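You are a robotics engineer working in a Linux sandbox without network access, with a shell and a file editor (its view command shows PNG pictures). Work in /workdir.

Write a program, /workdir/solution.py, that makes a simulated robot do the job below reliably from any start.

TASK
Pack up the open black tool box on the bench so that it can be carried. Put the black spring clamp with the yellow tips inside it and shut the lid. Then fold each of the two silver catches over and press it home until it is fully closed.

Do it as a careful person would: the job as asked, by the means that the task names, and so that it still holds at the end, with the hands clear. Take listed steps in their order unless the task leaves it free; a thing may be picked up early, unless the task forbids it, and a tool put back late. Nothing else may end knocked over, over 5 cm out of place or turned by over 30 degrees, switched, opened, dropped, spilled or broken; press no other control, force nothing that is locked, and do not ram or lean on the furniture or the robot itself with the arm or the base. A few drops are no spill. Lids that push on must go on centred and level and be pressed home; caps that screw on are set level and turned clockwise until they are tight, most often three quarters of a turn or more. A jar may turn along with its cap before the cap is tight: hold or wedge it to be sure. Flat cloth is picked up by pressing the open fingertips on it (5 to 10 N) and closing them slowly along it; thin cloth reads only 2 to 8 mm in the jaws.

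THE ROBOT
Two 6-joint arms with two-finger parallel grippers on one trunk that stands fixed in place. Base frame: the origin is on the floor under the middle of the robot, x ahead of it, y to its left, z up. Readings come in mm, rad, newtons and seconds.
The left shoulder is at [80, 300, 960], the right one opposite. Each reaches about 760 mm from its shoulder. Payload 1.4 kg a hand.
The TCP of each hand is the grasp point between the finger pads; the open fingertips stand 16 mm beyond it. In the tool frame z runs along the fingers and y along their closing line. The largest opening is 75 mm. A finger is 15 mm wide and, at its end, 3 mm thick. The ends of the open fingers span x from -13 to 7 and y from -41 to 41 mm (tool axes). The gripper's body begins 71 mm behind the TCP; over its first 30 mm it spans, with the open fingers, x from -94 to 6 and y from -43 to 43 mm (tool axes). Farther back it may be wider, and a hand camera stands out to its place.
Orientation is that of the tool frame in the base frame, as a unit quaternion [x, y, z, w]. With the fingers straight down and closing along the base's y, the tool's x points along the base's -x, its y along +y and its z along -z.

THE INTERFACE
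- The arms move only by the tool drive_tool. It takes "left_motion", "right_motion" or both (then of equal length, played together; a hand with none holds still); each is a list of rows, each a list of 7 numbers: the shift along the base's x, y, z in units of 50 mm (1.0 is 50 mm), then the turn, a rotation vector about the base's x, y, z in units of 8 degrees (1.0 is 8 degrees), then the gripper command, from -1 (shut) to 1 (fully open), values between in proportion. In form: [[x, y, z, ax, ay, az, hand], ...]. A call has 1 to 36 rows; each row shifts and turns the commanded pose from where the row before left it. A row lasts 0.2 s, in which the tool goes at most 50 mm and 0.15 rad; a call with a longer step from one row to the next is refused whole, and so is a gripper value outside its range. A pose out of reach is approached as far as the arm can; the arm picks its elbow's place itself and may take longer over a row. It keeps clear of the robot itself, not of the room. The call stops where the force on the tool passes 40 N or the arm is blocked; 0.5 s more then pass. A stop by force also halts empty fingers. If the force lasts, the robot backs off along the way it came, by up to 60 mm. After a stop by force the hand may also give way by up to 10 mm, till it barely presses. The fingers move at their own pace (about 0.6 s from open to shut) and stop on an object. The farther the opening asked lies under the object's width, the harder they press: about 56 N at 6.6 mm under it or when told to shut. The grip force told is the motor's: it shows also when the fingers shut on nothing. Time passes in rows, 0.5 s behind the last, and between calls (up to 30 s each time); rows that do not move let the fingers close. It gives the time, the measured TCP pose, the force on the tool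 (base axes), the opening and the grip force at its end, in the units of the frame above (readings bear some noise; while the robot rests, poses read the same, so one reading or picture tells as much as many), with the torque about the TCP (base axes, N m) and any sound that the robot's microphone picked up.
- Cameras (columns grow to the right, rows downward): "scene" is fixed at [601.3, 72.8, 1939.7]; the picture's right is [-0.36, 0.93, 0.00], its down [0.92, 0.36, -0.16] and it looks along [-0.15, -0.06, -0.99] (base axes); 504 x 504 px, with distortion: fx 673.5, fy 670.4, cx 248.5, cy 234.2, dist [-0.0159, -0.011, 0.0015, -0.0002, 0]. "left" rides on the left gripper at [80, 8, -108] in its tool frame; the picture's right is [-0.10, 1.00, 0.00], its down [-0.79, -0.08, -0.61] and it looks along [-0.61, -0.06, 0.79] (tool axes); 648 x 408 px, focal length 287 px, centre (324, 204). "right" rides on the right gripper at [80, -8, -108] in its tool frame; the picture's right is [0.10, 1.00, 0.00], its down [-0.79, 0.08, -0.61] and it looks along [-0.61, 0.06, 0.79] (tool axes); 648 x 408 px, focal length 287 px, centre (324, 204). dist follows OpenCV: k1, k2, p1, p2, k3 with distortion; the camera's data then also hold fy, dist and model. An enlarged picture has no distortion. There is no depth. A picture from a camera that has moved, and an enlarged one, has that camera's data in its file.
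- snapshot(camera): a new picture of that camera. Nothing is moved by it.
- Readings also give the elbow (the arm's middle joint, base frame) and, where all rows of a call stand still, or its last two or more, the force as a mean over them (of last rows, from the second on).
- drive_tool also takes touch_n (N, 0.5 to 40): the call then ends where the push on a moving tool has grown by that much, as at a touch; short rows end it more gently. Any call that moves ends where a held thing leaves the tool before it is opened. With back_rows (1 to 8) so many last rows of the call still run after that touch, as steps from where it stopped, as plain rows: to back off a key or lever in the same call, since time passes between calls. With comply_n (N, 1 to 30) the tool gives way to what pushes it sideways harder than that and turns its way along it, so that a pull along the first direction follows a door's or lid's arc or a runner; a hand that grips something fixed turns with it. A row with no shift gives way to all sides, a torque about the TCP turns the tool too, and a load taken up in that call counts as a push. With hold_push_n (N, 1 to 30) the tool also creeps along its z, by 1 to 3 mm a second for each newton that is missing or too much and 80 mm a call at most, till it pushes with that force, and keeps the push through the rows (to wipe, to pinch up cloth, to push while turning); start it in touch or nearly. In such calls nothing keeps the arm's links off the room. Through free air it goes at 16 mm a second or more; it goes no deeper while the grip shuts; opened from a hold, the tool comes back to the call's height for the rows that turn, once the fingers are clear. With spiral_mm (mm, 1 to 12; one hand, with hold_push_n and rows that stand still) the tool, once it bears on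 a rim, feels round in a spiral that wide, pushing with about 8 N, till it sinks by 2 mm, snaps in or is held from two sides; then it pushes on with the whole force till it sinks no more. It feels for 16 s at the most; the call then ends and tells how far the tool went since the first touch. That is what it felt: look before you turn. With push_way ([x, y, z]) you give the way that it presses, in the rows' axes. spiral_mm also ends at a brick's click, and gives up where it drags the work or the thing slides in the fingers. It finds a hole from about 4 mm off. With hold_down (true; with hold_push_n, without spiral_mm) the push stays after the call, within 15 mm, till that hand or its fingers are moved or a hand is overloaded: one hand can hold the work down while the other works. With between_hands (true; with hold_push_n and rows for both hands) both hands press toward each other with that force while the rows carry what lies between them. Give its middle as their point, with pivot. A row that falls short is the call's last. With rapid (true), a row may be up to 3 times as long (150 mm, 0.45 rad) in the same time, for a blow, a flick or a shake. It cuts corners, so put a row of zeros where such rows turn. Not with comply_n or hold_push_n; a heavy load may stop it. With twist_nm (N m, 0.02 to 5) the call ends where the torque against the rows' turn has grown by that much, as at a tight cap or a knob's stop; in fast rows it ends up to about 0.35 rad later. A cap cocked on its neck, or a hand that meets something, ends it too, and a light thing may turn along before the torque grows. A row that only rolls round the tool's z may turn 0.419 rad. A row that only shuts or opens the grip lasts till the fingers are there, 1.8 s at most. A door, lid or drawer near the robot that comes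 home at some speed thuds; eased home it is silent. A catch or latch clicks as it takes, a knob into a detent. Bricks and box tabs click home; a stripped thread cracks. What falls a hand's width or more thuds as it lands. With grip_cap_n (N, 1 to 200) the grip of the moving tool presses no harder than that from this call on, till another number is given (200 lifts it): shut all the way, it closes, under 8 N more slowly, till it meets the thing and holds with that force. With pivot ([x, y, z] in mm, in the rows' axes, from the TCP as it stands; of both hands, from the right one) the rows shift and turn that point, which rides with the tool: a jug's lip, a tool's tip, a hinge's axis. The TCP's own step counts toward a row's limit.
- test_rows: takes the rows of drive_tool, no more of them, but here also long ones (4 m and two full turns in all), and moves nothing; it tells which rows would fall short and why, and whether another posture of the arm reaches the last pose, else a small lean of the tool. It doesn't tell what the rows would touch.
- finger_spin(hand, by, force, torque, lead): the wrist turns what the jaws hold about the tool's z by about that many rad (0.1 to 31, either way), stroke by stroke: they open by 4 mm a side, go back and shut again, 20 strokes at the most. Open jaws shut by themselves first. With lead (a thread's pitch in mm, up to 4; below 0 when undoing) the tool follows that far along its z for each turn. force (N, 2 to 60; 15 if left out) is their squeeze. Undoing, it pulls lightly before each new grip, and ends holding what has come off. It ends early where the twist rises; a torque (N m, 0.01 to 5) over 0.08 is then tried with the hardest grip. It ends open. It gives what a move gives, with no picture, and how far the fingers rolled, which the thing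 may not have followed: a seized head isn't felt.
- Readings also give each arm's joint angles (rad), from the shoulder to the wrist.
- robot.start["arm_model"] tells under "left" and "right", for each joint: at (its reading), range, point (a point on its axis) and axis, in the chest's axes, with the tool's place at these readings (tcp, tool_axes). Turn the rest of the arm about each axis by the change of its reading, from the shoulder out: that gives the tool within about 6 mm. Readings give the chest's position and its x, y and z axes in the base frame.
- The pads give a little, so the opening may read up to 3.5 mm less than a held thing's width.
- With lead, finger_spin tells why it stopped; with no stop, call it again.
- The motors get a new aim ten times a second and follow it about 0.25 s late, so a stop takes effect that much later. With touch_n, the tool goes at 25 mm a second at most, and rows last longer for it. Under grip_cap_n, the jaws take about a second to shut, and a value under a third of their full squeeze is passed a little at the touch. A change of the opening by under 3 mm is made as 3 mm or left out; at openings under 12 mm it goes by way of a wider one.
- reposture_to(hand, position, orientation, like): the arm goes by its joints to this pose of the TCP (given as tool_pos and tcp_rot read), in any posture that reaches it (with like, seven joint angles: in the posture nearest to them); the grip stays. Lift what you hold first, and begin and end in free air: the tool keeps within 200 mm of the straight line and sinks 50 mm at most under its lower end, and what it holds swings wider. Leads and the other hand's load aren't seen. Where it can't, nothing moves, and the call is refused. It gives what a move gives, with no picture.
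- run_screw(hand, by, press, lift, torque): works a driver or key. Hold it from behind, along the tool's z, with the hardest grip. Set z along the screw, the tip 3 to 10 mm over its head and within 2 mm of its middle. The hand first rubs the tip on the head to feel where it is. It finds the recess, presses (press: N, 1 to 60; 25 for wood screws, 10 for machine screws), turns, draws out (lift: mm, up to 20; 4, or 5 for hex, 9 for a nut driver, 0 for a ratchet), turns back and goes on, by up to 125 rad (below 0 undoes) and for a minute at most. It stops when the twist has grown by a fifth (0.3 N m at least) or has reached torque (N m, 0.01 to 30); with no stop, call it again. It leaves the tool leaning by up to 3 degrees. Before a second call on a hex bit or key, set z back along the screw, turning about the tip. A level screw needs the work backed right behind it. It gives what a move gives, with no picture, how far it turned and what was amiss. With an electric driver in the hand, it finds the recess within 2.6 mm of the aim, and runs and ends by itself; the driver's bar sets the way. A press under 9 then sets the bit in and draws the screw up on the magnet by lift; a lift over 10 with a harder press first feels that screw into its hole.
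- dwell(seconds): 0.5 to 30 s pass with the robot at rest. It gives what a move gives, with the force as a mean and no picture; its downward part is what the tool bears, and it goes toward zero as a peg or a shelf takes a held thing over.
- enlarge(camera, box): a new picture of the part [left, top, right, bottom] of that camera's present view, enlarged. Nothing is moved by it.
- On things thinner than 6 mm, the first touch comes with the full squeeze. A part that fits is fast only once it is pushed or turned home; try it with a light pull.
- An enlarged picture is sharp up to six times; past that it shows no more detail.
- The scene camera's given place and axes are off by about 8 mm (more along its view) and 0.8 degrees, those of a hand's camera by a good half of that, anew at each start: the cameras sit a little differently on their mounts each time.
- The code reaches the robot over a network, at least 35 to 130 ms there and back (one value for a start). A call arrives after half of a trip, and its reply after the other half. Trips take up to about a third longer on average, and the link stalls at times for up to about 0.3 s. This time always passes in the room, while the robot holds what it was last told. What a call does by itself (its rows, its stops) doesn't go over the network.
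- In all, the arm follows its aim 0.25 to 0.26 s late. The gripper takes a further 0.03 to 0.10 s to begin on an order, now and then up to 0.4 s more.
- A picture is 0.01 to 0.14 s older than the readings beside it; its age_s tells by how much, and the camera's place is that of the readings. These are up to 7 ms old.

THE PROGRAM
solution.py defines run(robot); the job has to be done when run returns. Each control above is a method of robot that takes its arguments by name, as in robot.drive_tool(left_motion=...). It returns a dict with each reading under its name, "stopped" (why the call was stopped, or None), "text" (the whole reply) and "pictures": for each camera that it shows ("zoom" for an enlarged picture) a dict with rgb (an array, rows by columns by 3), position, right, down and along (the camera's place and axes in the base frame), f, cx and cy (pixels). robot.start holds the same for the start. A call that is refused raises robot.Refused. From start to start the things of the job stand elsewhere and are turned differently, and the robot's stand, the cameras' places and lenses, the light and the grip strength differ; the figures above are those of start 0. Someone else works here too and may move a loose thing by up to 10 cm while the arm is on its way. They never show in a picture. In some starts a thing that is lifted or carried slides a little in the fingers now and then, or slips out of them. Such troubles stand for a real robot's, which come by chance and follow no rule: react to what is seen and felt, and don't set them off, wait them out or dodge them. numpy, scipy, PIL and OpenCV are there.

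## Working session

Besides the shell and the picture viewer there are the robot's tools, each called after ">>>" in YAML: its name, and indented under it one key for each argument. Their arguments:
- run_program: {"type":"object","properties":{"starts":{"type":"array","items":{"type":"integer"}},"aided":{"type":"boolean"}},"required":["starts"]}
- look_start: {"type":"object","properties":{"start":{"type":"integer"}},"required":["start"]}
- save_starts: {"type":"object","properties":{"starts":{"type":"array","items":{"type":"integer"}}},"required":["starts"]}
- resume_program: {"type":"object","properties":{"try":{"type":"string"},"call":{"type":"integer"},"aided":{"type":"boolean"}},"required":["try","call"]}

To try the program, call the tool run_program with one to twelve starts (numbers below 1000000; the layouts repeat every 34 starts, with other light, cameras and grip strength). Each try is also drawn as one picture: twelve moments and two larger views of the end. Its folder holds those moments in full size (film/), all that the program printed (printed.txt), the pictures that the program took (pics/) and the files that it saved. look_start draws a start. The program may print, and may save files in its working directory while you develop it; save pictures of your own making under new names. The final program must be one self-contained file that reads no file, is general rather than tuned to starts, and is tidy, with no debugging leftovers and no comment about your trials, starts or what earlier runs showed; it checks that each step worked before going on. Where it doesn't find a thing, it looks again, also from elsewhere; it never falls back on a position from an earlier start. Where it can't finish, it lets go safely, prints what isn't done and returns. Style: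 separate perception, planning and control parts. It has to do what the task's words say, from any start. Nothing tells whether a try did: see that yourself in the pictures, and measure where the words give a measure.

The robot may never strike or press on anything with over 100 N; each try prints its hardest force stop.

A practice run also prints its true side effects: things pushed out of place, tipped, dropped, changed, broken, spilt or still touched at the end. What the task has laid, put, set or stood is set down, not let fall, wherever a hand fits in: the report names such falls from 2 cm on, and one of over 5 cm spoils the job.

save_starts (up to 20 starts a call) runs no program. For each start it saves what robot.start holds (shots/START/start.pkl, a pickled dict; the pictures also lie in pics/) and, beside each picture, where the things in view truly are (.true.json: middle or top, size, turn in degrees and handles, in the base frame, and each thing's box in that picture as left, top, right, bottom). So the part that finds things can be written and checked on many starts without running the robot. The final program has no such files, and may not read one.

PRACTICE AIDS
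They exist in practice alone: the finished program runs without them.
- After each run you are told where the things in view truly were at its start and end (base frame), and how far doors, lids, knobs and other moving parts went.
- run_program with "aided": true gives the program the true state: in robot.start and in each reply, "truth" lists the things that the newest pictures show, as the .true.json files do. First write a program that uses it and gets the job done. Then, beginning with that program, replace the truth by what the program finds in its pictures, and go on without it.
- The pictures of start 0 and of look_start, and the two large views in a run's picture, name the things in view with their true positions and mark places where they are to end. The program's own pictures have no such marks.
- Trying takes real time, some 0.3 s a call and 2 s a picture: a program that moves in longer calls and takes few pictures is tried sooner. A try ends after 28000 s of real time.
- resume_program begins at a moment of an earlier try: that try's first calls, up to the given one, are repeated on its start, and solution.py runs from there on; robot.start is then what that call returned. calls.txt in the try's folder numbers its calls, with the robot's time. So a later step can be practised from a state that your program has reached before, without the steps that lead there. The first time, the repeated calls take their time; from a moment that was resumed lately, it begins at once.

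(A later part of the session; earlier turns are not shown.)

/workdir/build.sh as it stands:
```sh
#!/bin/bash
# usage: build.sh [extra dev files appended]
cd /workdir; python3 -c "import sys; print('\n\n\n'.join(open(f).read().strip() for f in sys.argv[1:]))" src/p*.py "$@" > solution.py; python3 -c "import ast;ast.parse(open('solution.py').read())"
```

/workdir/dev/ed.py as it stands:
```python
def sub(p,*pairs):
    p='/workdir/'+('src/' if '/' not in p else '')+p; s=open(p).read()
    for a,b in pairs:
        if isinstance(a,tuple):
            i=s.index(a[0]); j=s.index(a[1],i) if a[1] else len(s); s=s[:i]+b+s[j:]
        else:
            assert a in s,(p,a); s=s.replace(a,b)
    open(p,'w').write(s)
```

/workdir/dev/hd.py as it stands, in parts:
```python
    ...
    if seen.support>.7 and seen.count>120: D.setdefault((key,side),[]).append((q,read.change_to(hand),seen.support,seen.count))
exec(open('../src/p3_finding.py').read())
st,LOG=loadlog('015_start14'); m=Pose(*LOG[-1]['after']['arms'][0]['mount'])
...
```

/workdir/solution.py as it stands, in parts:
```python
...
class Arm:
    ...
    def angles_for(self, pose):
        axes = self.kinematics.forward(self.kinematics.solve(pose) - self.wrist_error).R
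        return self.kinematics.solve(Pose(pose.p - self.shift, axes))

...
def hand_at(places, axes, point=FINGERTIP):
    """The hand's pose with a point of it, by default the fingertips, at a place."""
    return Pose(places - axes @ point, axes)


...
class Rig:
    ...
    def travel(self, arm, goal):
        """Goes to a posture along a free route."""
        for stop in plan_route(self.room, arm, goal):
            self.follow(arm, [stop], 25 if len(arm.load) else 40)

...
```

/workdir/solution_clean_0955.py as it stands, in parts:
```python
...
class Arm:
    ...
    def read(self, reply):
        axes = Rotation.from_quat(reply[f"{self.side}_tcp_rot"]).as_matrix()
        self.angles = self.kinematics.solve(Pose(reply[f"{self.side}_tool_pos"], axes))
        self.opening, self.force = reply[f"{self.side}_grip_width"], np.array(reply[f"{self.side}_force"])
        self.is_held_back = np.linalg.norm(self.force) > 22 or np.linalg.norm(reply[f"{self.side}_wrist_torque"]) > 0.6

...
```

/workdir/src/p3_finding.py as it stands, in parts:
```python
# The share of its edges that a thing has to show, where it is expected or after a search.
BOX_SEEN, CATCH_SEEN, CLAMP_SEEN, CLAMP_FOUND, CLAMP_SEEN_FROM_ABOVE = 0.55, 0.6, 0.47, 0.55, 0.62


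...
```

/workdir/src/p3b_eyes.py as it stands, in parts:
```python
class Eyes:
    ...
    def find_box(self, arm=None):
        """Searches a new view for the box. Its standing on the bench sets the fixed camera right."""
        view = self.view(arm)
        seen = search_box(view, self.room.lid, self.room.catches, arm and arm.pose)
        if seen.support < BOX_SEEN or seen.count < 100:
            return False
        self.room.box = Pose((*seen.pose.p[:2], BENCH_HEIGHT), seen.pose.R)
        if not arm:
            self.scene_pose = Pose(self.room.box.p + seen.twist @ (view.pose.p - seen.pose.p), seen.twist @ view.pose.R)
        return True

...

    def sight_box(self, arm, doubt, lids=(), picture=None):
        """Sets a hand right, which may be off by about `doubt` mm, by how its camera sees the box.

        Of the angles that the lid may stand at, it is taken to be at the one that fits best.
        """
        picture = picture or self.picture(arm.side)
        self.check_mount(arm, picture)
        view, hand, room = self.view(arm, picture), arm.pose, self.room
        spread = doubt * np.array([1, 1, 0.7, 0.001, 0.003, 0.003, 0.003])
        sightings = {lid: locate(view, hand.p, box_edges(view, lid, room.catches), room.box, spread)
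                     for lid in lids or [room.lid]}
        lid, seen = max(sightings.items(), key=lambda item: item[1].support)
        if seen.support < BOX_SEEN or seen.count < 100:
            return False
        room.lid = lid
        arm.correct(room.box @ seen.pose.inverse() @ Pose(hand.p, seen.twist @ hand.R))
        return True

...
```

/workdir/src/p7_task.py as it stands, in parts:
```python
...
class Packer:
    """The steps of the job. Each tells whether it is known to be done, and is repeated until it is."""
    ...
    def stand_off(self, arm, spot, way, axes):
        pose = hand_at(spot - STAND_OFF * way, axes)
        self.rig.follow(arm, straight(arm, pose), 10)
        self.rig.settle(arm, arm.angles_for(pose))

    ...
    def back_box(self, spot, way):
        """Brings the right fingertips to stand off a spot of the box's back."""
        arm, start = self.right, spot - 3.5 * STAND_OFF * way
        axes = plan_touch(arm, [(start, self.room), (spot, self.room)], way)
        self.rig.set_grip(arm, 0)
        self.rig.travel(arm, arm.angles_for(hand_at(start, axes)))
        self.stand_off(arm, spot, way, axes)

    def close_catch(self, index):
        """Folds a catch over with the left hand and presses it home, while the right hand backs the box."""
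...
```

View /tmp/v.png

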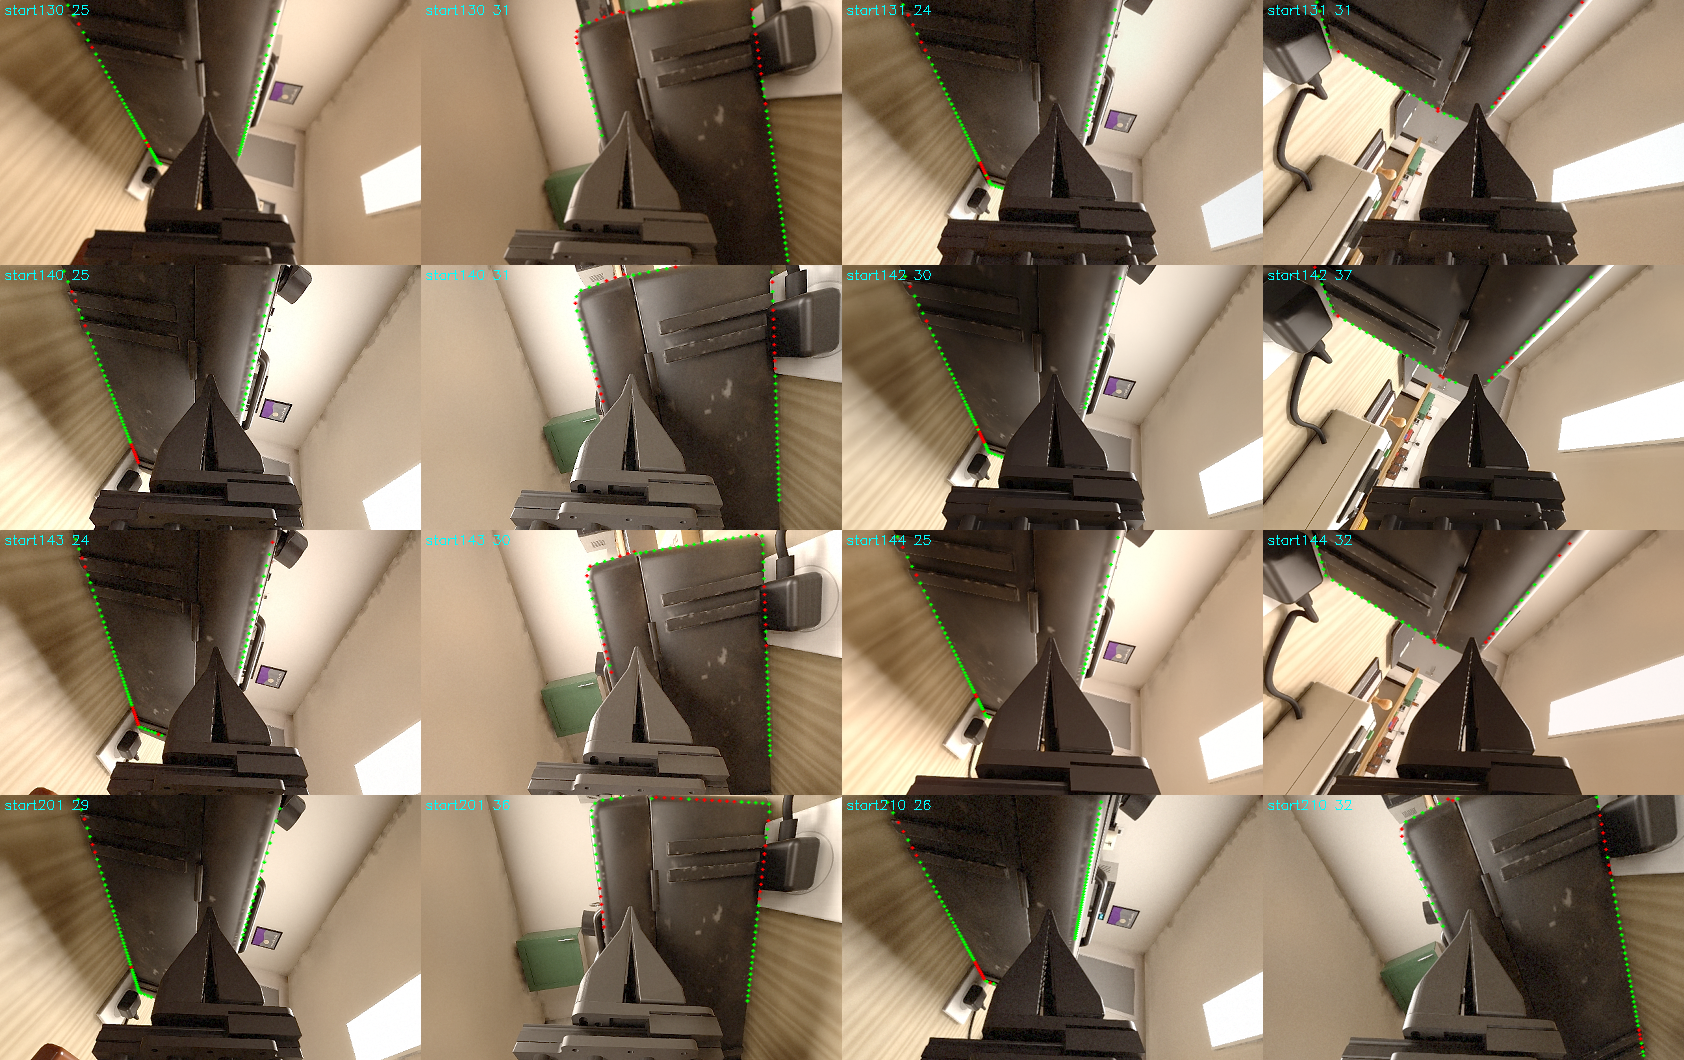

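```bash
cd /workdir; cat > dev/cr.py <<'E'
import sys,glob,re
import numpy as np
np.set_printoptions(precision=1,suppress=True,linewidth=200)
f=lambda s:np.array([float(x) for x in s.split()])
R=[]
for d in sorted(sum([glob.glob(f'/workdir/runs/{a}*') for a in sys.argv[1:]],[])):
    t=open(d+'/dbg.txt').read()
    blks=re.split(r'\n(?=\[\d+\] (?:close_catch|stand_clear))',t)[1:]
    for blk,nxt in zip(blks,blks[1:]):
        i=blk.split('\n')[0][-1]
        b0=re.search(r'TRUE box \[(.*?)\] (\S+)',blk); b1=re.search(r'TRUE box \[(.*?)\] (\S+)',nxt)
        P=[[f(x) for x in m] for m in re.findall(r'press l \[(.*?)\] F \[(.*?)\] off \d+ r \[(.*?)\] F \[(.*?)\]',blk)]
        if len(P)<3: continue
        ax=re.search(r'press axes \[(.*?)\] \[(.*?)\]',blk); k=max(range(len(P)),key=lambda k:P[k][1][1]); c=next(j for j,p in enumerate(P) if min(p[1][1],-p[3][1])>3 or j==k)
        move=f(b1[1])-f(b0[1]) if b1 else np.array([np.nan]*2)
        R.append([int(i),*move,P[k][0][0]-P[c][0][0],P[k][2][0]-P[c][2][0],P[k][1][1],f(ax[1])[0],f(ax[2])[0],P[c][0][0]-P[c][2][0],len(P)])
R=np.array(R); print('catch dx dy | l,r read x after contact | push | slant l r | x apart at contact | steps')
for i in (0,1):
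    r=R[R[:,0]==i]; print(i,len(r),'mean',np.nanmean(r[:,1:],0),'sd',np.nanstd(r[:,1:],0))
E
python3 dev/cr.py 036 037 041
```

```text
catch dx dy | l,r read x after contact | push | slant l r | x apart at contact | steps
0 26 mean [ 4.4  1.   4.4  2.6 17.2 29.8 17.7 -2.3 13.5] sd [ 1.3  1.1  1.4  1.1  4.1  6.7 11.   1.9  2.5]
1 27 mean [ 3.   1.   3.6  2.7 15.6 37.7 39.4 -2.1  8.9] sd [ 0.   0.   2.   2.2  2.1 10.3  7.3  3.   1.5]
```

```bash
cd /workdir && cp -r src src_bak_1040 && cd dev && python3 - <<'E'
from ed import sub
sub('p3_finding.py',('''BOX_SEEN, CATCH_SEEN, CLAMP_SEEN, CLAMP_FOUND, CLAMP_SEEN_FROM_ABOVE = 0.55, 0.6, 0.47, 0.55, 0.62
''','''BOX_SEEN, BOX_SEEN_CLOSE_UP, CATCH_SEEN = 0.55, 0.68, 0.6
CLAMP_SEEN, CLAMP_FOUND, CLAMP_SEEN_FROM_ABOVE = 0.47, 0.55, 0.62
'''))
sub('p3b_eyes.py',('def sight_box(self, arm, doubt, lids=(), picture=None):','def sight_box(self, arm, doubt, lids=(), picture=None, close_up=False):'),
('''        Of the angles that the lid may stand at, it is taken to be at the one that fits best.
''','''        Of the angles that the lid may stand at, it is taken to be at the one that fits best.
        From close up only a few edges show, and these have to fit better.
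'''),
('''        if seen.support < BOX_SEEN or seen.count < 100:
            return False
        room.lid = lid
''','''        least_support, least_count = (BOX_SEEN_CLOSE_UP, 35) if close_up else (BOX_SEEN, 100)
        if seen.support < least_support or seen.count < least_count:
            return False
        room.lid = lid
'''))
sub('p7_task.py',('''        self.rig.travel(arm, arm.angles_for(hand_at(start, axes)))
        self.stand_off(arm, spot, way, axes)
''','''        self.rig.travel(arm, arm.angles_for(hand_at(start, axes)))
        self.eyes.sight_box(arm, 10, close_up=True)
        self.stand_off(arm, spot, way, axes)
'''))
E
cd .. && diff -r src_bak_1040 src; cat > dev/peek3.py <<'E'
_pp = Packer.press
def _press_after_look(self, *a):
    arm = self.right; saved = arm.shift.copy(), arm.wrist_error.copy()
    self.eyes.sight_box(arm, 10.02, close_up=True); arm.shift, arm.wrist_error = saved
    _pp(self, *a)
Packer.press = _press_after_look
E
./build.sh dev/log.py dev/peek3.py
```

```text
diff -r src_bak_1040/p3_finding.py src/p3_finding.py
4c4,5
< BOX_SEEN, CATCH_SEEN, CLAMP_SEEN, CLAMP_FOUND, CLAMP_SEEN_FROM_ABOVE = 0.55, 0.6, 0.47, 0.55, 0.62
---
> BOX_SEEN, BOX_SEEN_CLOSE_UP, CATCH_SEEN = 0.55, 0.68, 0.6
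> CLAMP_SEEN, CLAMP_FOUND, CLAMP_SEEN_FROM_ABOVE = 0.47, 0.55, 0.62
diff -r src_bak_1040/p3b_eyes.py src/p3b_eyes.py
57c57
<     def sight_box(self, arm, doubt, lids=(), picture=None):
---
>     def sight_box(self, arm, doubt, lids=(), picture=None, close_up=False):
60a61
>         From close up only a few edges show, and these have to fit better.
69c70,71
<         if seen.support < BOX_SEEN or seen.count < 100:
---
>         least_support, least_count = (BOX_SEEN_CLOSE_UP, 35) if close_up else (BOX_SEEN, 100)
>         if seen.support < least_support or seen.count < least_count:
diff -r src_bak_1040/p7_task.py src/p7_task.py
259a260
>         self.eyes.sight_box(arm, 10, close_up=True)
```

>>> run_program:
  starts: [210,201,130,164,145,146,147,148]
  aided: true

```text
start 210: the program ran to its end; ended at 269 s after 138 calls; force stops 0; side effects: none; picture: runs/042_start210/film.png
truly, at the start (base frame, mm): spring clamp middle [545.0, 176.0, 872.0], turned 148.0 degrees; tool box middle [570.0, -35.0, 921.0], turned 180.0 degrees; tool box lid middle [570.0, -209.0, 1079.0], turned to 105.0 degrees (shut 0.0, open 105.0); tool box left catch middle [682.0, 105.0, 939.0], turned to 100.0 degrees (shut 0.0, open 100.0); tool box right catch middle [458.0, 105.0, 939.0], turned to 100.0 degrees (shut 0.0, open 100.0); a tuning peg middle [483.0, -365.0, 939.0], turned to -0.0 degrees (shut -180.0, open 180.0); low e tuning peg middle [483.0, -415.0, 939.0], turned to -180.0 degrees (shut -180.0, open 180.0); microfibre cloth middle [415.0, -507.0, 863.0], its own corners [[487.0, -587.0, 863.0], [494.0, -440.0, 866.0], [347.0, -430.0, 866.0], [340.0, -577.0, 864.0]], 100% lying open; g tuning peg middle [597.0, -315.0, 939.0], turned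 to 0.0 degrees (shut -180.0, open 180.0); b tuning peg middle [597.0, -365.0, 939.0], turned to -90.0 degrees (shut -180.0, open 180.0); top e tuning peg middle [597.0, -415.0, 939.0], turned to 0.0 degrees (shut -180.0, open 180.0); cork neck rest middle [540.0, -580.0, 893.0], turned 90.0 degrees; marker pen middle [730.0, 150.0, 869.0], turned 90.0 degrees
truly, at the end (base frame, mm): tool box middle [583.0, -32.0, 922.0], turned 179.0 degrees; tool box lid middle [584.0, -28.0, 1026.0], turned to -0.0 degrees (shut 0.0, open 105.0); tool box left catch middle [698.0, 78.0, 986.0], turned to 0.0 degrees (shut 0.0, open 100.0); tool box right catch middle [474.0, 84.0, 986.0], turned to 0.0 degrees (shut 0.0, open 100.0); d tuning peg middle [483.0, -315.0, 939.0], turned to 90.0 degrees (shut -180.0, open 180.0); a tuning peg middle [483.0, -365.0, 939.0], turned to -0.0 degrees (shut -180.0, open 180.0); low e tuning peg middle [483.0, -415.0, 939.0], turned to -180.0 degrees (shut -180.0, open 180.0); marker pen middle [730.0, 150.0, 869.0], turned 90.0 degrees; g tuning peg middle [597.0, -315.0, 939.0], turned to 0.0 degrees (shut -180.0, open 180.0); b tuning peg middle [597.0, -365.0, 939.0], turned to -90.0 degrees (shut -180.0, open 180.0); microfibre cloth middle [415.0, -507.0, 863.0], its own corners [[487.0, -587.0, 863.0], [494.0, -440.0, 866.0], [347.0, -430.0, 866.0], [340.0, -577.0, 864.0]], 100% lying open
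truly, parts that move: tool box lid turns from 0 (shut) to 105 (open) degrees: 105 at the start, -0 to 105 on the way, -0 at the end; tool box left catch turns from 0 (shut) to 100 (open) degrees: 100 at the start, -0 to 100 on the way, 0 at the end; tool box right catch turns from 0 (shut) to 100 (open) degrees: 100 at the start, -0 to 100 on the way, 0 at the end; a tuning peg turns from -180 (shut) to 180 (open) degrees: -0 at the start, -0 to -0 on the way, -0 at the end; low e tuning peg turns from -180 (shut) to 180 (open) degrees: -180 at the start, -180 to -180 on the way, -180 at the end; g tuning peg turns from -180 (shut) to 180 (open) degrees: 0 at the start, 0 to 0 on the way, 0 at the end; b tuning peg turns from -180 (shut) to 180 (open) degrees: -90 at the start, -90 to -90 on the way, -90 at the end; top e tuning peg turns from -180 (shut) to 180 (open) degrees: 0 at the start, 0 to 0 on the way, 0 at the end

start 201: the program ran to its end; ended at 240 s after 121 calls; force stops 0; side effects: none; picture: runs/042_start201/film.png
truly, at the start (base frame, mm): spring clamp middle [601.0, 218.0, 872.0], turned -69.0 degrees; tool box middle [620.0, 15.0, 921.0], turned 180.0 degrees; tool box lid middle [620.0, -159.0, 1079.0], turned to 105.0 degrees (shut 0.0, open 105.0); tool box left catch middle [732.0, 155.0, 939.0], turned to 100.0 degrees (shut 0.0, open 100.0); tool box right catch middle [508.0, 155.0, 939.0], turned to 100.0 degrees (shut 0.0, open 100.0); a tuning peg middle [533.0, -315.0, 939.0], turned to -0.0 degrees (shut -180.0, open 180.0); d tuning peg middle [533.0, -265.0, 939.0], turned to 90.0 degrees (shut -180.0, open 180.0); low e tuning peg middle [533.0, -365.0, 939.0], turned to -180.0 degrees (shut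 -180.0, open 180.0); microfibre cloth middle [465.0, -457.0, 863.0], its own corners [[537.0, -537.0, 863.0], [544.0, -390.0, 866.0], [397.0, -380.0, 866.0], [390.0, -527.0, 864.0]], 100% lying open; b tuning peg middle [647.0, -315.0, 939.0], turned to -90.0 degrees (shut -180.0, open 180.0); g tuning peg middle [647.0, -265.0, 939.0], turned to 0.0 degrees (shut -180.0, open 180.0); top e tuning peg middle [647.0, -365.0, 939.0], turned to 0.0 degrees (shut -180.0, open 180.0); cork neck rest middle [590.0, -530.0, 893.0], turned 90.0 degrees; marker pen middle [780.0, 200.0, 869.0], turned 90.0 degrees
truly, at the end (base frame, mm): tool box middle [632.0, 19.0, 921.0], turned 180.0 degrees; tool box lid middle [632.0, 22.0, 1026.0], turned to -0.0 degrees (shut 0.0, open 105.0); tool box left catch middle [745.0, 130.0, 986.0], turned to 0.0 degrees (shut 0.0, open 100.0); tool box right catch middle [521.0, 132.0, 986.0], turned to 0.0 degrees (shut 0.0, open 100.0); d tuning peg middle [533.0, -265.0, 939.0], turned to 90.0 degrees (shut -180.0, open 180.0); a tuning peg middle [533.0, -315.0, 939.0], turned to -0.0 degrees (shut -180.0, open 180.0); marker pen middle [780.0, 200.0, 869.0], turned 90.0 degrees; low e tuning peg middle [533.0, -365.0, 939.0], turned to -180.0 degrees (shut -180.0, open 180.0); g tuning peg middle [647.0, -265.0, 939.0], turned to 0.0 degrees (shut -180.0, open 180.0)
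truly, parts that move: tool box lid turns from 0 (shut) to 105 (open) degrees: 105 at the start, -0 to 105 on the way, -0 at the end; tool box left catch turns from 0 (shut) to 100 (open) degrees: 100 at the start, -0 to 100 on the way, 0 at the end; tool box right catch turns from 0 (shut) to 100 (open) degrees: 100 at the start, 0 to 100 on the way, 0 at the end; a tuning peg turns from -180 (shut) to 180 (open) degrees: -0 at the start, -0 to -0 on the way, -0 at the end; d tuning peg turns from -180 (shut) to 180 (open) degrees: 90 at the start, 90 to 90 on the way, 90 at the end; low e tuning peg turns from -180 (shut) to 180 (open) degrees: -180 at the start, -180 to -180 on the way, -180 at the end; b tuning peg turns from -180 (shut) to 180 (open) degrees: -90 at the start, -90 to -90 on the way, -90 at the end; g tuning peg turns from -180 (shut) to 180 (open) degrees: 0 at the start, 0 to 0 on the way, 0 at the end

start 130: the program ran to its end; ended at 293 s after 123 calls; force stops 0; side effects: none; picture: runs/042_start130/film.png
truly, at the start (base frame, mm): spring clamp middle [656.0, 115.0, 872.0], turned -3.0 degrees; tool box middle [620.0, -85.0, 921.0], turned 180.0 degrees; tool box lid middle [620.0, -259.0, 1079.0], turned to 105.0 degrees (shut 0.0, open 105.0); tool box left catch middle [732.0, 55.0, 939.0], turned to 100.0 degrees (shut 0.0, open 100.0); tool box right catch middle [508.0, 55.0, 939.0], turned to 100.0 degrees (shut 0.0, open 100.0); a tuning peg middle [533.0, -415.0, 939.0], turned to -0.0 degrees (shut -180.0, open 180.0); microfibre cloth middle [465.0, -557.0, 863.0], its own corners [[537.0, -637.0, 863.0], [544.0, -490.0, 866.0], [397.0, -480.0, 866.0], [390.0, -627.0, 864.0]], 100% lying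 open; low e tuning peg middle [533.0, -465.0, 939.0], turned to -180.0 degrees (shut -180.0, open 180.0); b tuning peg middle [647.0, -415.0, 939.0], turned to -90.0 degrees (shut -180.0, open 180.0); top e tuning peg middle [647.0, -465.0, 939.0], turned to 0.0 degrees (shut -180.0, open 180.0); cork neck rest middle [590.0, -630.0, 893.0], turned 90.0 degrees; label printer plug middle [750.0, -230.0, 872.0], turned 90.0 degrees; marker pen middle [780.0, 100.0, 869.0], turned 90.0 degrees
truly, at the end (base frame, mm): tool box middle [630.0, -83.0, 922.0], turned 180.0 degrees; tool box lid middle [630.0, -79.0, 1026.0], turned to -0.0 degrees (shut 0.0, open 105.0); tool box left catch middle [742.0, 29.0, 986.0], turned to 0.0 degrees (shut 0.0, open 100.0); tool box right catch middle [519.0, 30.0, 986.0], turned to 0.0 degrees (shut 0.0, open 100.0); d tuning peg middle [533.0, -365.0, 939.0], turned to 90.0 degrees (shut -180.0, open 180.0); marker pen middle [780.0, 100.0, 869.0], turned 90.0 degrees; a tuning peg middle [533.0, -415.0, 939.0], turned to -0.0 degrees (shut -180.0, open 180.0); low e tuning peg middle [533.0, -465.0, 939.0], turned to -180.0 degrees (shut -180.0, open 180.0); g tuning peg middle [647.0, -365.0, 939.0], turned to 0.0 degrees (shut -180.0, open 180.0)
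truly, parts that move: tool box lid turns from 0 (shut) to 105 (open) degrees: 105 at the start, -0 to 105 on the way, -0 at the end; tool box left catch turns from 0 (shut) to 100 (open) degrees: 100 at the start, -0 to 100 on the way, 0 at the end; tool box right catch turns from 0 (shut) to 100 (open) degrees: 100 at the start, -0 to 100 on the way, 0 at the end; a tuning peg turns from -180 (shut) to 180 (open) degrees: -0 at the start, -0 to -0 on the way, -0 at the end; low e tuning peg turns from -180 (shut) to 180 (open) degrees: -180 at the start, -180 to -180 on the way, -180 at the end; b tuning peg turns from -180 (shut) to 180 (open) degrees: -90 at the start, -90 to -90 on the way, -90 at the end; top e tuning peg turns from -180 (shut) to 180 (open) degrees: 0 at the start, 0 to 0 on the way, 0 at the end; guitar low e string slides from 0 (shut) to 3 (open) mm: -0 at the start, -0 to -0 on the way, -0 at the end

start 164: the program ran to its end; ended at 251 s after 119 calls; force stops 0; side effects: none; picture: runs/042_start164/film.png
truly, at the start (base frame, mm): spring clamp middle [656.0, 115.0, 872.0], turned -3.0 degrees; tool box middle [620.0, -85.0, 921.0], turned 180.0 degrees; tool box lid middle [620.0, -259.0, 1079.0], turned to 105.0 degrees (shut 0.0, open 105.0); tool box left catch middle [732.0, 55.0, 939.0], turned to 100.0 degrees (shut 0.0, open 100.0); tool box right catch middle [508.0, 55.0, 939.0], turned to 100.0 degrees (shut 0.0, open 100.0); a tuning peg middle [533.0, -415.0, 939.0], turned to -0.0 degrees (shut -180.0, open 180.0); microfibre cloth middle [465.0, -557.0, 863.0], its own corners [[537.0, -637.0, 863.0], [544.0, -490.0, 866.0], [397.0, -480.0, 866.0], [390.0, -627.0, 864.0]], 100% lying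 open; low e tuning peg middle [533.0, -465.0, 939.0], turned to -180.0 degrees (shut -180.0, open 180.0); b tuning peg middle [647.0, -415.0, 939.0], turned to -90.0 degrees (shut -180.0, open 180.0); top e tuning peg middle [647.0, -465.0, 939.0], turned to 0.0 degrees (shut -180.0, open 180.0); cork neck rest middle [590.0, -630.0, 893.0], turned 90.0 degrees; label printer plug middle [750.0, -230.0, 872.0], turned 90.0 degrees; marker pen middle [780.0, 100.0, 869.0], turned 90.0 degrees
truly, at the end (base frame, mm): tool box middle [632.0, -85.0, 921.0], turned 179.0 degrees; tool box lid middle [632.0, -81.0, 1026.0], turned to -0.0 degrees (shut 0.0, open 105.0); tool box left catch middle [746.0, 26.0, 986.0], turned to 0.0 degrees (shut 0.0, open 100.0); tool box right catch middle [522.0, 30.0, 986.0], turned to 0.0 degrees (shut 0.0, open 100.0); d tuning peg middle [533.0, -365.0, 939.0], turned to 90.0 degrees (shut -180.0, open 180.0); a tuning peg middle [533.0, -415.0, 939.0], turned to -0.0 degrees (shut -180.0, open 180.0); marker pen middle [780.0, 100.0, 869.0], turned 90.0 degrees; low e tuning peg middle [533.0, -465.0, 939.0], turned to -180.0 degrees (shut -180.0, open 180.0); g tuning peg middle [647.0, -365.0, 939.0], turned to 0.0 degrees (shut -180.0, open 180.0); b tuning peg middle [647.0, -415.0, 939.0], turned to -90.0 degrees (shut -180.0, open 180.0)
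truly, parts that move: tool box lid turns from 0 (shut) to 105 (open) degrees: 105 at the start, -0 to 105 on the way, -0 at the end; tool box left catch turns from 0 (shut) to 100 (open) degrees: 100 at the start, -0 to 100 on the way, 0 at the end; tool box right catch turns from 0 (shut) to 100 (open) degrees: 100 at the start, -0 to 100 on the way, 0 at the end; a tuning peg turns from -180 (shut) to 180 (open) degrees: -0 at the start, -0 to -0 on the way, -0 at the end; low e tuning peg turns from -180 (shut) to 180 (open) degrees: -180 at the start, -180 to -180 on the way, -180 at the end; b tuning peg turns from -180 (shut) to 180 (open) degrees: -90 at the start, -90 to -90 on the way, -90 at the end; top e tuning peg turns from -180 (shut) to 180 (open) degrees: 0 at the start, 0 to 0 on the way, 0 at the end; guitar low e string slides from 0 (shut) to 3 (open) mm: -0 at the start, -0 to -0 on the way, -0 at the end

start 145: the program ran to its end; ended at 250 s after 126 calls; force stops 0; side effects: none; picture: runs/042_start145/film.png
truly, at the start (base frame, mm): spring clamp middle [591.0, 222.0, 872.0], turned 124.0 degrees; tool box middle [570.0, 15.0, 921.0], turned 180.0 degrees; tool box lid middle [570.0, -159.0, 1079.0], turned to 105.0 degrees (shut 0.0, open 105.0); tool box left catch middle [682.0, 155.0, 939.0], turned to 100.0 degrees (shut 0.0, open 100.0); tool box right catch middle [458.0, 155.0, 939.0], turned to 100.0 degrees (shut 0.0, open 100.0); a tuning peg middle [483.0, -315.0, 939.0], turned to -0.0 degrees (shut -180.0, open 180.0); d tuning peg middle [483.0, -265.0, 939.0], turned to 90.0 degrees (shut -180.0, open 180.0); microfibre cloth middle [415.0, -457.0, 863.0], its own corners [[487.0, -537.0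, 863.0], [494.0, -390.0, 866.0], [347.0, -380.0, 866.0], [340.0, -527.0, 864.0]], 100% lying open; low e tuning peg middle [483.0, -365.0, 939.0], turned to -180.0 degrees (shut -180.0, open 180.0); b tuning peg middle [597.0, -315.0, 939.0], turned to -90.0 degrees (shut -180.0, open 180.0); g tuning peg middle [597.0, -265.0, 939.0], turned to 0.0 degrees (shut -180.0, open 180.0); top e tuning peg middle [597.0, -365.0, 939.0], turned to 0.0 degrees (shut -180.0, open 180.0); cork neck rest middle [540.0, -530.0, 893.0], turned 90.0 degrees; marker pen middle [730.0, 200.0, 869.0], turned 90.0 degrees; label printer plug middle [700.0, -130.0, 872.0], turned 90.0 degrees
truly, at the end (base frame, mm): tool box middle [582.0, 7.0, 921.0], turned -176.0 degrees; tool box lid middle [582.0, 10.0, 1026.0], turned to -0.0 degrees (shut 0.0, open 105.0); tool box left catch middle [686.0, 127.0, 986.0], turned to 0.0 degrees (shut 0.0, open 100.0); tool box right catch middle [463.0, 111.0, 986.0], turned to 0.0 degrees (shut 0.0, open 100.0); d tuning peg middle [483.0, -265.0, 939.0], turned to 90.0 degrees (shut -180.0, open 180.0); a tuning peg middle [483.0, -315.0, 939.0], turned to -0.0 degrees (shut -180.0, open 180.0); low e tuning peg middle [483.0, -365.0, 939.0], turned to -180.0 degrees (shut -180.0, open 180.0); marker pen middle [730.0, 200.0, 869.0], turned 90.0 degrees; g tuning peg middle [597.0, -265.0, 939.0], turned to 0.0 degrees (shut -180.0, open 180.0); b tuning peg middle [597.0, -315.0, 939.0], turned to -90.0 degrees (shut -180.0, open 180.0)
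truly, parts that move: tool box lid turns from 0 (shut) to 105 (open) degrees: 105 at the start, -0 to 105 on the way, -0 at the end; tool box left catch turns from 0 (shut) to 100 (open) degrees: 100 at the start, -0 to 100 on the way, 0 at the end; tool box right catch turns from 0 (shut) to 100 (open) degrees: 100 at the start, -0 to 100 on the way, 0 at the end; a tuning peg turns from -180 (shut) to 180 (open) degrees: -0 at the start, -0 to -0 on the way, -0 at the end; d tuning peg turns from -180 (shut) to 180 (open) degrees: 90 at the start, 90 to 90 on the way, 90 at the end; low e tuning peg turns from -180 (shut) to 180 (open) degrees: -180 at the start, -180 to -180 on the way, -180 at the end; b tuning peg turns from -180 (shut) to 180 (open) degrees: -90 at the start, -90 to -90 on the way, -90 at the end; g tuning peg turns from -180 (shut) to 180 (open) degrees: 0 at the start, 0 to 0 on the way, 0 at the end

start 146: the program ran to its end; ended at 228 s after 116 calls; force stops 0; side effects: none; picture: runs/042_start146/film.png
truly, at the start (base frame, mm): spring clamp middle [628.0, 196.0, 872.0], turned 0.0 degrees; tool box middle [570.0, -35.0, 921.0], turned 180.0 degrees; tool box lid middle [570.0, -209.0, 1079.0], turned to 105.0 degrees (shut 0.0, open 105.0); tool box left catch middle [682.0, 105.0, 939.0], turned to 100.0 degrees (shut 0.0, open 100.0); tool box right catch middle [458.0, 105.0, 939.0], turned to 100.0 degrees (shut 0.0, open 100.0); a tuning peg middle [483.0, -365.0, 939.0], turned to -0.0 degrees (shut -180.0, open 180.0); low e tuning peg middle [483.0, -415.0, 939.0], turned to -180.0 degrees (shut -180.0, open 180.0); microfibre cloth middle [415.0, -507.0, 863.0], its own corners [[487.0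, -587.0, 863.0], [494.0, -440.0, 866.0], [347.0, -430.0, 866.0], [340.0, -577.0, 864.0]], 100% lying open; b tuning peg middle [597.0, -365.0, 939.0], turned to -90.0 degrees (shut -180.0, open 180.0); top e tuning peg middle [597.0, -415.0, 939.0], turned to 0.0 degrees (shut -180.0, open 180.0); marker pen middle [730.0, 150.0, 869.0], turned 90.0 degrees; cork neck rest middle [540.0, -580.0, 893.0], turned 90.0 degrees
truly, at the end (base frame, mm): tool box middle [585.0, -32.0, 921.0], turned 179.0 degrees; tool box lid middle [585.0, -29.0, 1026.0], turned to -0.0 degrees (shut 0.0, open 105.0); tool box left catch middle [700.0, 77.0, 986.0], turned to 0.0 degrees (shut 0.0, open 100.0); tool box right catch middle [476.0, 83.0, 986.0], turned to 0.0 degrees (shut 0.0, open 100.0); d tuning peg middle [483.0, -315.0, 939.0], turned to 90.0 degrees (shut -180.0, open 180.0); a tuning peg middle [483.0, -365.0, 939.0], turned to -0.0 degrees (shut -180.0, open 180.0); low e tuning peg middle [483.0, -415.0, 939.0], turned to -180.0 degrees (shut -180.0, open 180.0); g tuning peg middle [597.0, -315.0, 939.0], turned to 0.0 degrees (shut -180.0, open 180.0); b tuning peg middle [597.0, -365.0, 939.0], turned to -90.0 degrees (shut -180.0, open 180.0); marker pen middle [730.0, 150.0, 869.0], turned 90.0 degrees; top e tuning peg middle [597.0, -415.0, 939.0], turned to 0.0 degrees (shut -180.0, open 180.0); microfibre cloth middle [415.0, -507.0, 863.0], its own corners [[487.0, -587.0, 863.0], [494.0, -440.0, 866.0], [347.0, -430.0, 866.0], [340.0, -577.0, 864.0]], 100% lying open
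truly, parts that move: tool box lid turns from 0 (shut) to 105 (open) degrees: 105 at the start, -0 to 105 on the way, -0 at the end; tool box left catch turns from 0 (shut) to 100 (open) degrees: 100 at the start, -0 to 100 on the way, 0 at the end; tool box right catch turns from 0 (shut) to 100 (open) degrees: 100 at the start, -0 to 100 on the way, 0 at the end; a tuning peg turns from -180 (shut) to 180 (open) degrees: -0 at the start, -0 to -0 on the way, -0 at the end; low e tuning peg turns from -180 (shut) to 180 (open) degrees: -180 at the start, -180 to -180 on the way, -180 at the end; b tuning peg turns from -180 (shut) to 180 (open) degrees: -90 at the start, -90 to -90 on the way, -90 at the end; top e tuning peg turns from -180 (shut) to 180 (open) degrees: 0 at the start, 0 to 0 on the way, 0 at the end; g tuning peg turns from -180 (shut) to 180 (open) degrees: 0 at the start, 0 to 0 on the way, 0 at the end

start 147: the program ran to its end; ended at 241 s after 118 calls; force stops 0; side effects: none; picture: runs/042_start147/film.png
truly, at the start (base frame, mm): spring clamp middle [626.0, 164.0, 872.0], turned -8.0 degrees; tool box middle [570.0, -35.0, 921.0], turned 180.0 degrees; tool box lid middle [570.0, -209.0, 1079.0], turned to 105.0 degrees (shut 0.0, open 105.0); tool box left catch middle [682.0, 105.0, 939.0], turned to 100.0 degrees (shut 0.0, open 100.0); tool box right catch middle [458.0, 105.0, 939.0], turned to 100.0 degrees (shut 0.0, open 100.0); d tuning peg middle [483.0, -315.0, 939.0], turned to 90.0 degrees (shut -180.0, open 180.0); a tuning peg middle [483.0, -365.0, 939.0], turned to -0.0 degrees (shut -180.0, open 180.0); low e tuning peg middle [483.0, -415.0, 939.0], turned to -180.0 degrees (shut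 -180.0, open 180.0); microfibre cloth middle [415.0, -507.0, 863.0], its own corners [[487.0, -587.0, 863.0], [494.0, -440.0, 866.0], [347.0, -430.0, 866.0], [340.0, -577.0, 864.0]], 100% lying open; g tuning peg middle [597.0, -315.0, 939.0], turned to 0.0 degrees (shut -180.0, open 180.0); b tuning peg middle [597.0, -365.0, 939.0], turned to -90.0 degrees (shut -180.0, open 180.0); top e tuning peg middle [597.0, -415.0, 939.0], turned to 0.0 degrees (shut -180.0, open 180.0); cork neck rest middle [540.0, -580.0, 893.0], turned 90.0 degrees; marker pen middle [730.0, 150.0, 869.0], turned 90.0 degrees
truly, at the end (base frame, mm): tool box middle [579.0, -32.0, 922.0], turned 180.0 degrees; tool box lid middle [579.0, -29.0, 1026.0], turned to -0.0 degrees (shut 0.0, open 105.0); tool box left catch middle [692.0, 80.0, 986.0], turned to 0.0 degrees (shut 0.0, open 100.0); tool box right catch middle [468.0, 81.0, 986.0], turned to 0.0 degrees (shut 0.0, open 100.0); d tuning peg middle [483.0, -315.0, 939.0], turned to 90.0 degrees (shut -180.0, open 180.0); a tuning peg middle [483.0, -365.0, 939.0], turned to -0.0 degrees (shut -180.0, open 180.0); low e tuning peg middle [483.0, -415.0, 939.0], turned to -180.0 degrees (shut -180.0, open 180.0); marker pen middle [730.0, 150.0, 869.0], turned 90.0 degrees; g tuning peg middle [597.0, -315.0, 939.0], turned to 0.0 degrees (shut -180.0, open 180.0); b tuning peg middle [597.0, -365.0, 939.0], turned to -90.0 degrees (shut -180.0, open 180.0); top e tuning peg middle [597.0, -415.0, 939.0], turned to 0.0 degrees (shut -180.0, open 180.0)
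truly, parts that move: tool box lid turns from 0 (shut) to 105 (open) degrees: 105 at the start, -0 to 105 on the way, -0 at the end; tool box left catch turns from 0 (shut) to 100 (open) degrees: 100 at the start, -0 to 100 on the way, 0 at the end; tool box right catch turns from 0 (shut) to 100 (open) degrees: 100 at the start, 0 to 100 on the way, 0 at the end; d tuning peg turns from -180 (shut) to 180 (open) degrees: 90 at the start, 90 to 90 on the way, 90 at the end; a tuning peg turns from -180 (shut) to 180 (open) degrees: -0 at the start, -0 to -0 on the way, -0 at the end; low e tuning peg turns from -180 (shut) to 180 (open) degrees: -180 at the start, -180 to -180 on the way, -180 at the end; g tuning peg turns from -180 (shut) to 180 (open) degrees: 0 at the start, 0 to 0 on the way, 0 at the end; b tuning peg turns from -180 (shut) to 180 (open) degrees: -90 at the start, -90 to -90 on the way, -90 at the end

start 148: the program ran to its end; ended at 230 s after 116 calls; force stops 0; side effects: none; picture: runs/042_start148/film.png
truly, at the start (base frame, mm): spring clamp middle [497.0, 183.0, 872.0], turned 137.0 degrees; tool box middle [520.0, -35.0, 921.0], turned 180.0 degrees; tool box lid middle [520.0, -209.0, 1079.0], turned to 105.0 degrees (shut 0.0, open 105.0); tool box left catch middle [632.0, 105.0, 939.0], turned to 100.0 degrees (shut 0.0, open 100.0); tool box right catch middle [408.0, 105.0, 939.0], turned to 100.0 degrees (shut 0.0, open 100.0); low e tuning peg middle [433.0, -415.0, 939.0], turned to -180.0 degrees (shut -180.0, open 180.0); microfibre cloth middle [365.0, -507.0, 863.0], its own corners [[437.0, -587.0, 863.0], [444.0, -440.0, 866.0], [297.0, -430.0, 866.0], [290.0, -577.0, 864.0]], 100%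 lying open; b tuning peg middle [547.0, -365.0, 939.0], turned to -90.0 degrees (shut -180.0, open 180.0); top e tuning peg middle [547.0, -415.0, 939.0], turned to 0.0 degrees (shut -180.0, open 180.0); marker pen middle [680.0, 150.0, 869.0], turned 90.0 degrees; cork neck rest middle [490.0, -580.0, 893.0], turned 90.0 degrees; label printer plug middle [650.0, -180.0, 872.0], turned 90.0 degrees
truly, at the end (base frame, mm): tool box middle [532.0, -32.0, 922.0], turned 179.0 degrees; tool box lid middle [533.0, -29.0, 1026.0], turned to -0.0 degrees (shut 0.0, open 105.0); tool box left catch middle [646.0, 79.0, 986.0], turned to 0.0 degrees (shut 0.0, open 100.0); tool box right catch middle [422.0, 82.0, 986.0], turned to 0.0 degrees (shut 0.0, open 100.0); d tuning peg middle [433.0, -315.0, 939.0], turned to 90.0 degrees (shut -180.0, open 180.0); a tuning peg middle [433.0, -365.0, 939.0], turned to -0.0 degrees (shut -180.0, open 180.0); low e tuning peg middle [433.0, -415.0, 939.0], turned to -180.0 degrees (shut -180.0, open 180.0); marker pen middle [680.0, 150.0, 869.0], turned 90.0 degrees; g tuning peg middle [547.0, -315.0, 939.0], turned to 0.0 degrees (shut -180.0, open 180.0); b tuning peg middle [547.0, -365.0, 939.0], turned to -90.0 degrees (shut -180.0, open 180.0)
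truly, parts that move: tool box lid turns from 0 (shut) to 105 (open) degrees: 105 at the start, -0 to 105 on the way, -0 at the end; tool box left catch turns from 0 (shut) to 100 (open) degrees: 100 at the start, -0 to 100 on the way, 0 at the end; tool box right catch turns from 0 (shut) to 100 (open) degrees: 100 at the start, -0 to 100 on the way, 0 at the end; low e tuning peg turns from -180 (shut) to 180 (open) degrees: -180 at the start, -180 to -180 on the way, -180 at the end; b tuning peg turns from -180 (shut) to 180 (open) degrees: -90 at the start, -90 to -90 on the way, -90 at the end; top e tuning peg turns from -180 (shut) to 180 (open) degrees: 0 at the start, 0 to 0 on the way, 0 at the end; a tuning peg turns from -180 (shut) to 180 (open) degrees: -0 at the start, -0 to -0 on the way, -0 at the end; label printer lid turns from 0 (shut) to 95 (open) degrees: -0 at the start, -0 to -0 on the way, -0 at the end
```

```bash
cd /workdir && ./build.sh; for d in runs/042_*; do echo $d; grep "sight_box right" $d/dbg.txt | tail -n +2 | sed 's/TRUE.*//; s/.*-> //; s/lid 0.0//' | cut -c1-90; done; grep -A60 "close_catch 1" runs/042_start145/dbg.txt | grep -E "press|!!|sight_catch" | sed 's/TRUE.*//' | cut -c1-170
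```

```text
runs/042_start130
True  [(0.82, 69, 46)] hand+=[ 0.1 -3.1 -0.9 -0.3  0.8 -0.3] 
True  [(0.74, 65, 38)] hand+=[1.1 1.1 1.1 0.2 0.1 0.1] 
True  [(0.74, 63, 54)] hand+=[-13.9   0.7   3.2   0.3   0.4   0.1] 
True  [(0.74, 62, 57)] hand+=[ 0.1 -3.6 -0.6 -0.  -0.3 -0.3] 
runs/042_start145
True  [(0.88, 68, 48)] hand+=[ 0.  -1.9 -0.   0.   0.9 -0.1] 
True  [(0.91, 56, 47)] hand+=[ 0.1 -8.5  5.4  1.  -0.3  0.1] 
True  [(0.82, 64, 60)] hand+=[-9.3 -0.1  6.1 -0.3  0.1 -0.4] 
True  [(0.83, 60, 61)] hand+=[ 1.1 -1.4 -0.1 -0.4 -0.  -0.1] 
runs/042_start146
True  [(0.78, 66, 43)] hand+=[ 0.2  4.  -9.7 -0.4 -0.1  0.2] 
True  [(0.85, 60, 48)] hand+=[-2.8  0.9  1.4  0.1 -0.2  0.1] 
True  [(0.91, 44, 55)] hand+=[-10.7   3.6  11.3   0.4   0.3   1. ] 
True  [(0.83, 44, 48)] hand+=[-2.6  2.   2.3 -0.2 -0.2 -0.4] 
runs/042_start147
True  [(0.87, 84, 52)] hand+=[ 1.1  1.4  2.2  0.1 -0.1 -0.2] 
True  [(0.85, 80, 49)] hand+=[-1.8 -8.   4.2  1.1  0.4  0.3] 
True  [(0.8, 68, 61)] hand+=[-4.6 -3.9  4.3 -0.   0.4 -0.2] 
True  [(0.8, 58, 56)] hand+=[ 0.5  0.9 -1.2  0.  -0.4  0.1] 
runs/042_start148
True  [(0.88, 63, 54)] hand+=[ 3.3  5.3 -5.9 -0.1  0.4 -0.1] 
True  [(0.86, 61, 50)] hand+=[ 2.8 -3.7  4.  -0.  -0.1 -0.2] 
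True  [(0.83, 43, 46)] hand+=[-4.3 -3.9  4.8  0.1  0.4  0.1] 
True  [(0.9, 42, 56)] hand+=[ 0.2  1.4  0.7 -0.2  0.2 -0.5] 
runs/042_start164
True  [(0.88, 66, 52)] hand+=[-3.  -3.9  0.4 -0.4  0.5 -0.3] 
True  [(0.85, 64, 51)] hand+=[-0.2  1.1  0.5  0.   0.2 -0.2] 
True  [(0.81, 60, 64)] hand+=[-12.1  -0.1   2.2   0.3   0.2  -0.1] 
True  [(0.76, 55, 53)] hand+=[ 0.2 -3.3 -1.   0.1 -0.4 -0.4] 
runs/042_start201
True  [(0.89, 63, 54)] hand+=[ 6.9 -4.9  1.5 -0.1 -0.7 -0.2] 
True  [(0.77, 49, 38)] hand+=[ 0.1  2.8 -1.8  0.2  1.2  0.1] 
True  [(0.78, 55, 50)] hand+=[-10.7  -3.1   8.    0.2   0.6  -0.1] 
True  [(0.76, 52, 49)] hand+=[ 0.1 -0.5 -0.4  0.1 -0.4 -0.2] 
runs/042_start210
True  [(0.87, 64, 56)] hand+=[ -5.6  13.  -11.8  -0.   -1.4   0.4] 
True  [(0.81, 55, 44)] hand+=[ 0.1  1.2 -1.   0.1  0.1  0.1] 
True  [(0.81, 46, 47)] hand+=[-1.1  7.3  3.4  1.   1.2  0.4] 
True  [(0.8, 45, 46)] hand+=[ 1.5  1.5 -1.   0.3 -0.1 -0.1] 
  [106/p36] sight_catch left -> 2.843443411560799 [(0.8, 37, 23)] hand+=[ 1.3 -0.9  2.4  0.   0.   0. ] 
    press axes [ 38. -92. -13.] [ 32.  91. -26.]
     [114] press l [110.5 128.5 140.3] F [ 7.  2. -0.] off 14 r [ 108.  -105.9  149.7] F [-7. -1. -2.] off 7
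     [115] press l [110.3 127.4 140.7] F [ 5.  4. -1.] off 27 r [ 107.6 -104.7  149.7] F [-8. -4.  0.] off 22
     [116] press l [109.7 126.5 140.5] F [-0.  7. -2.] off 42 r [ 107.7 -103.4  150. ] F [-10.  -7.   1.] off 36
     [117] press l [109.9 125.9 140.7] F [ 1. 10. -1.] off 58 r [ 108.2 -101.6  150.1] F [-3. -9.  2.] off 51
     [118] press l [109.7 124.6 141.1] F [-1. 10. -1.] off 72 r [ 108.6 -100.3  150.1] F [ -7. -13.   1.] off 66
     [119] press l [109.5 123.5 141. ] F [-2. 14. -1.] off 87 r [ 108.8 -100.   150.1] F [-11. -14.   0.] off 70
   !! call 120 ['heard: click', 'stopped in row 5 (left hand): the arm was blocked; the commanded pose is now the measured one']
     [121] press l [104.4 127.5 142.2] F [-7. -1. -1.] off 10 r [ 111.7 -108.3  149.4] F [ 5. -0.  1.] off 9
```

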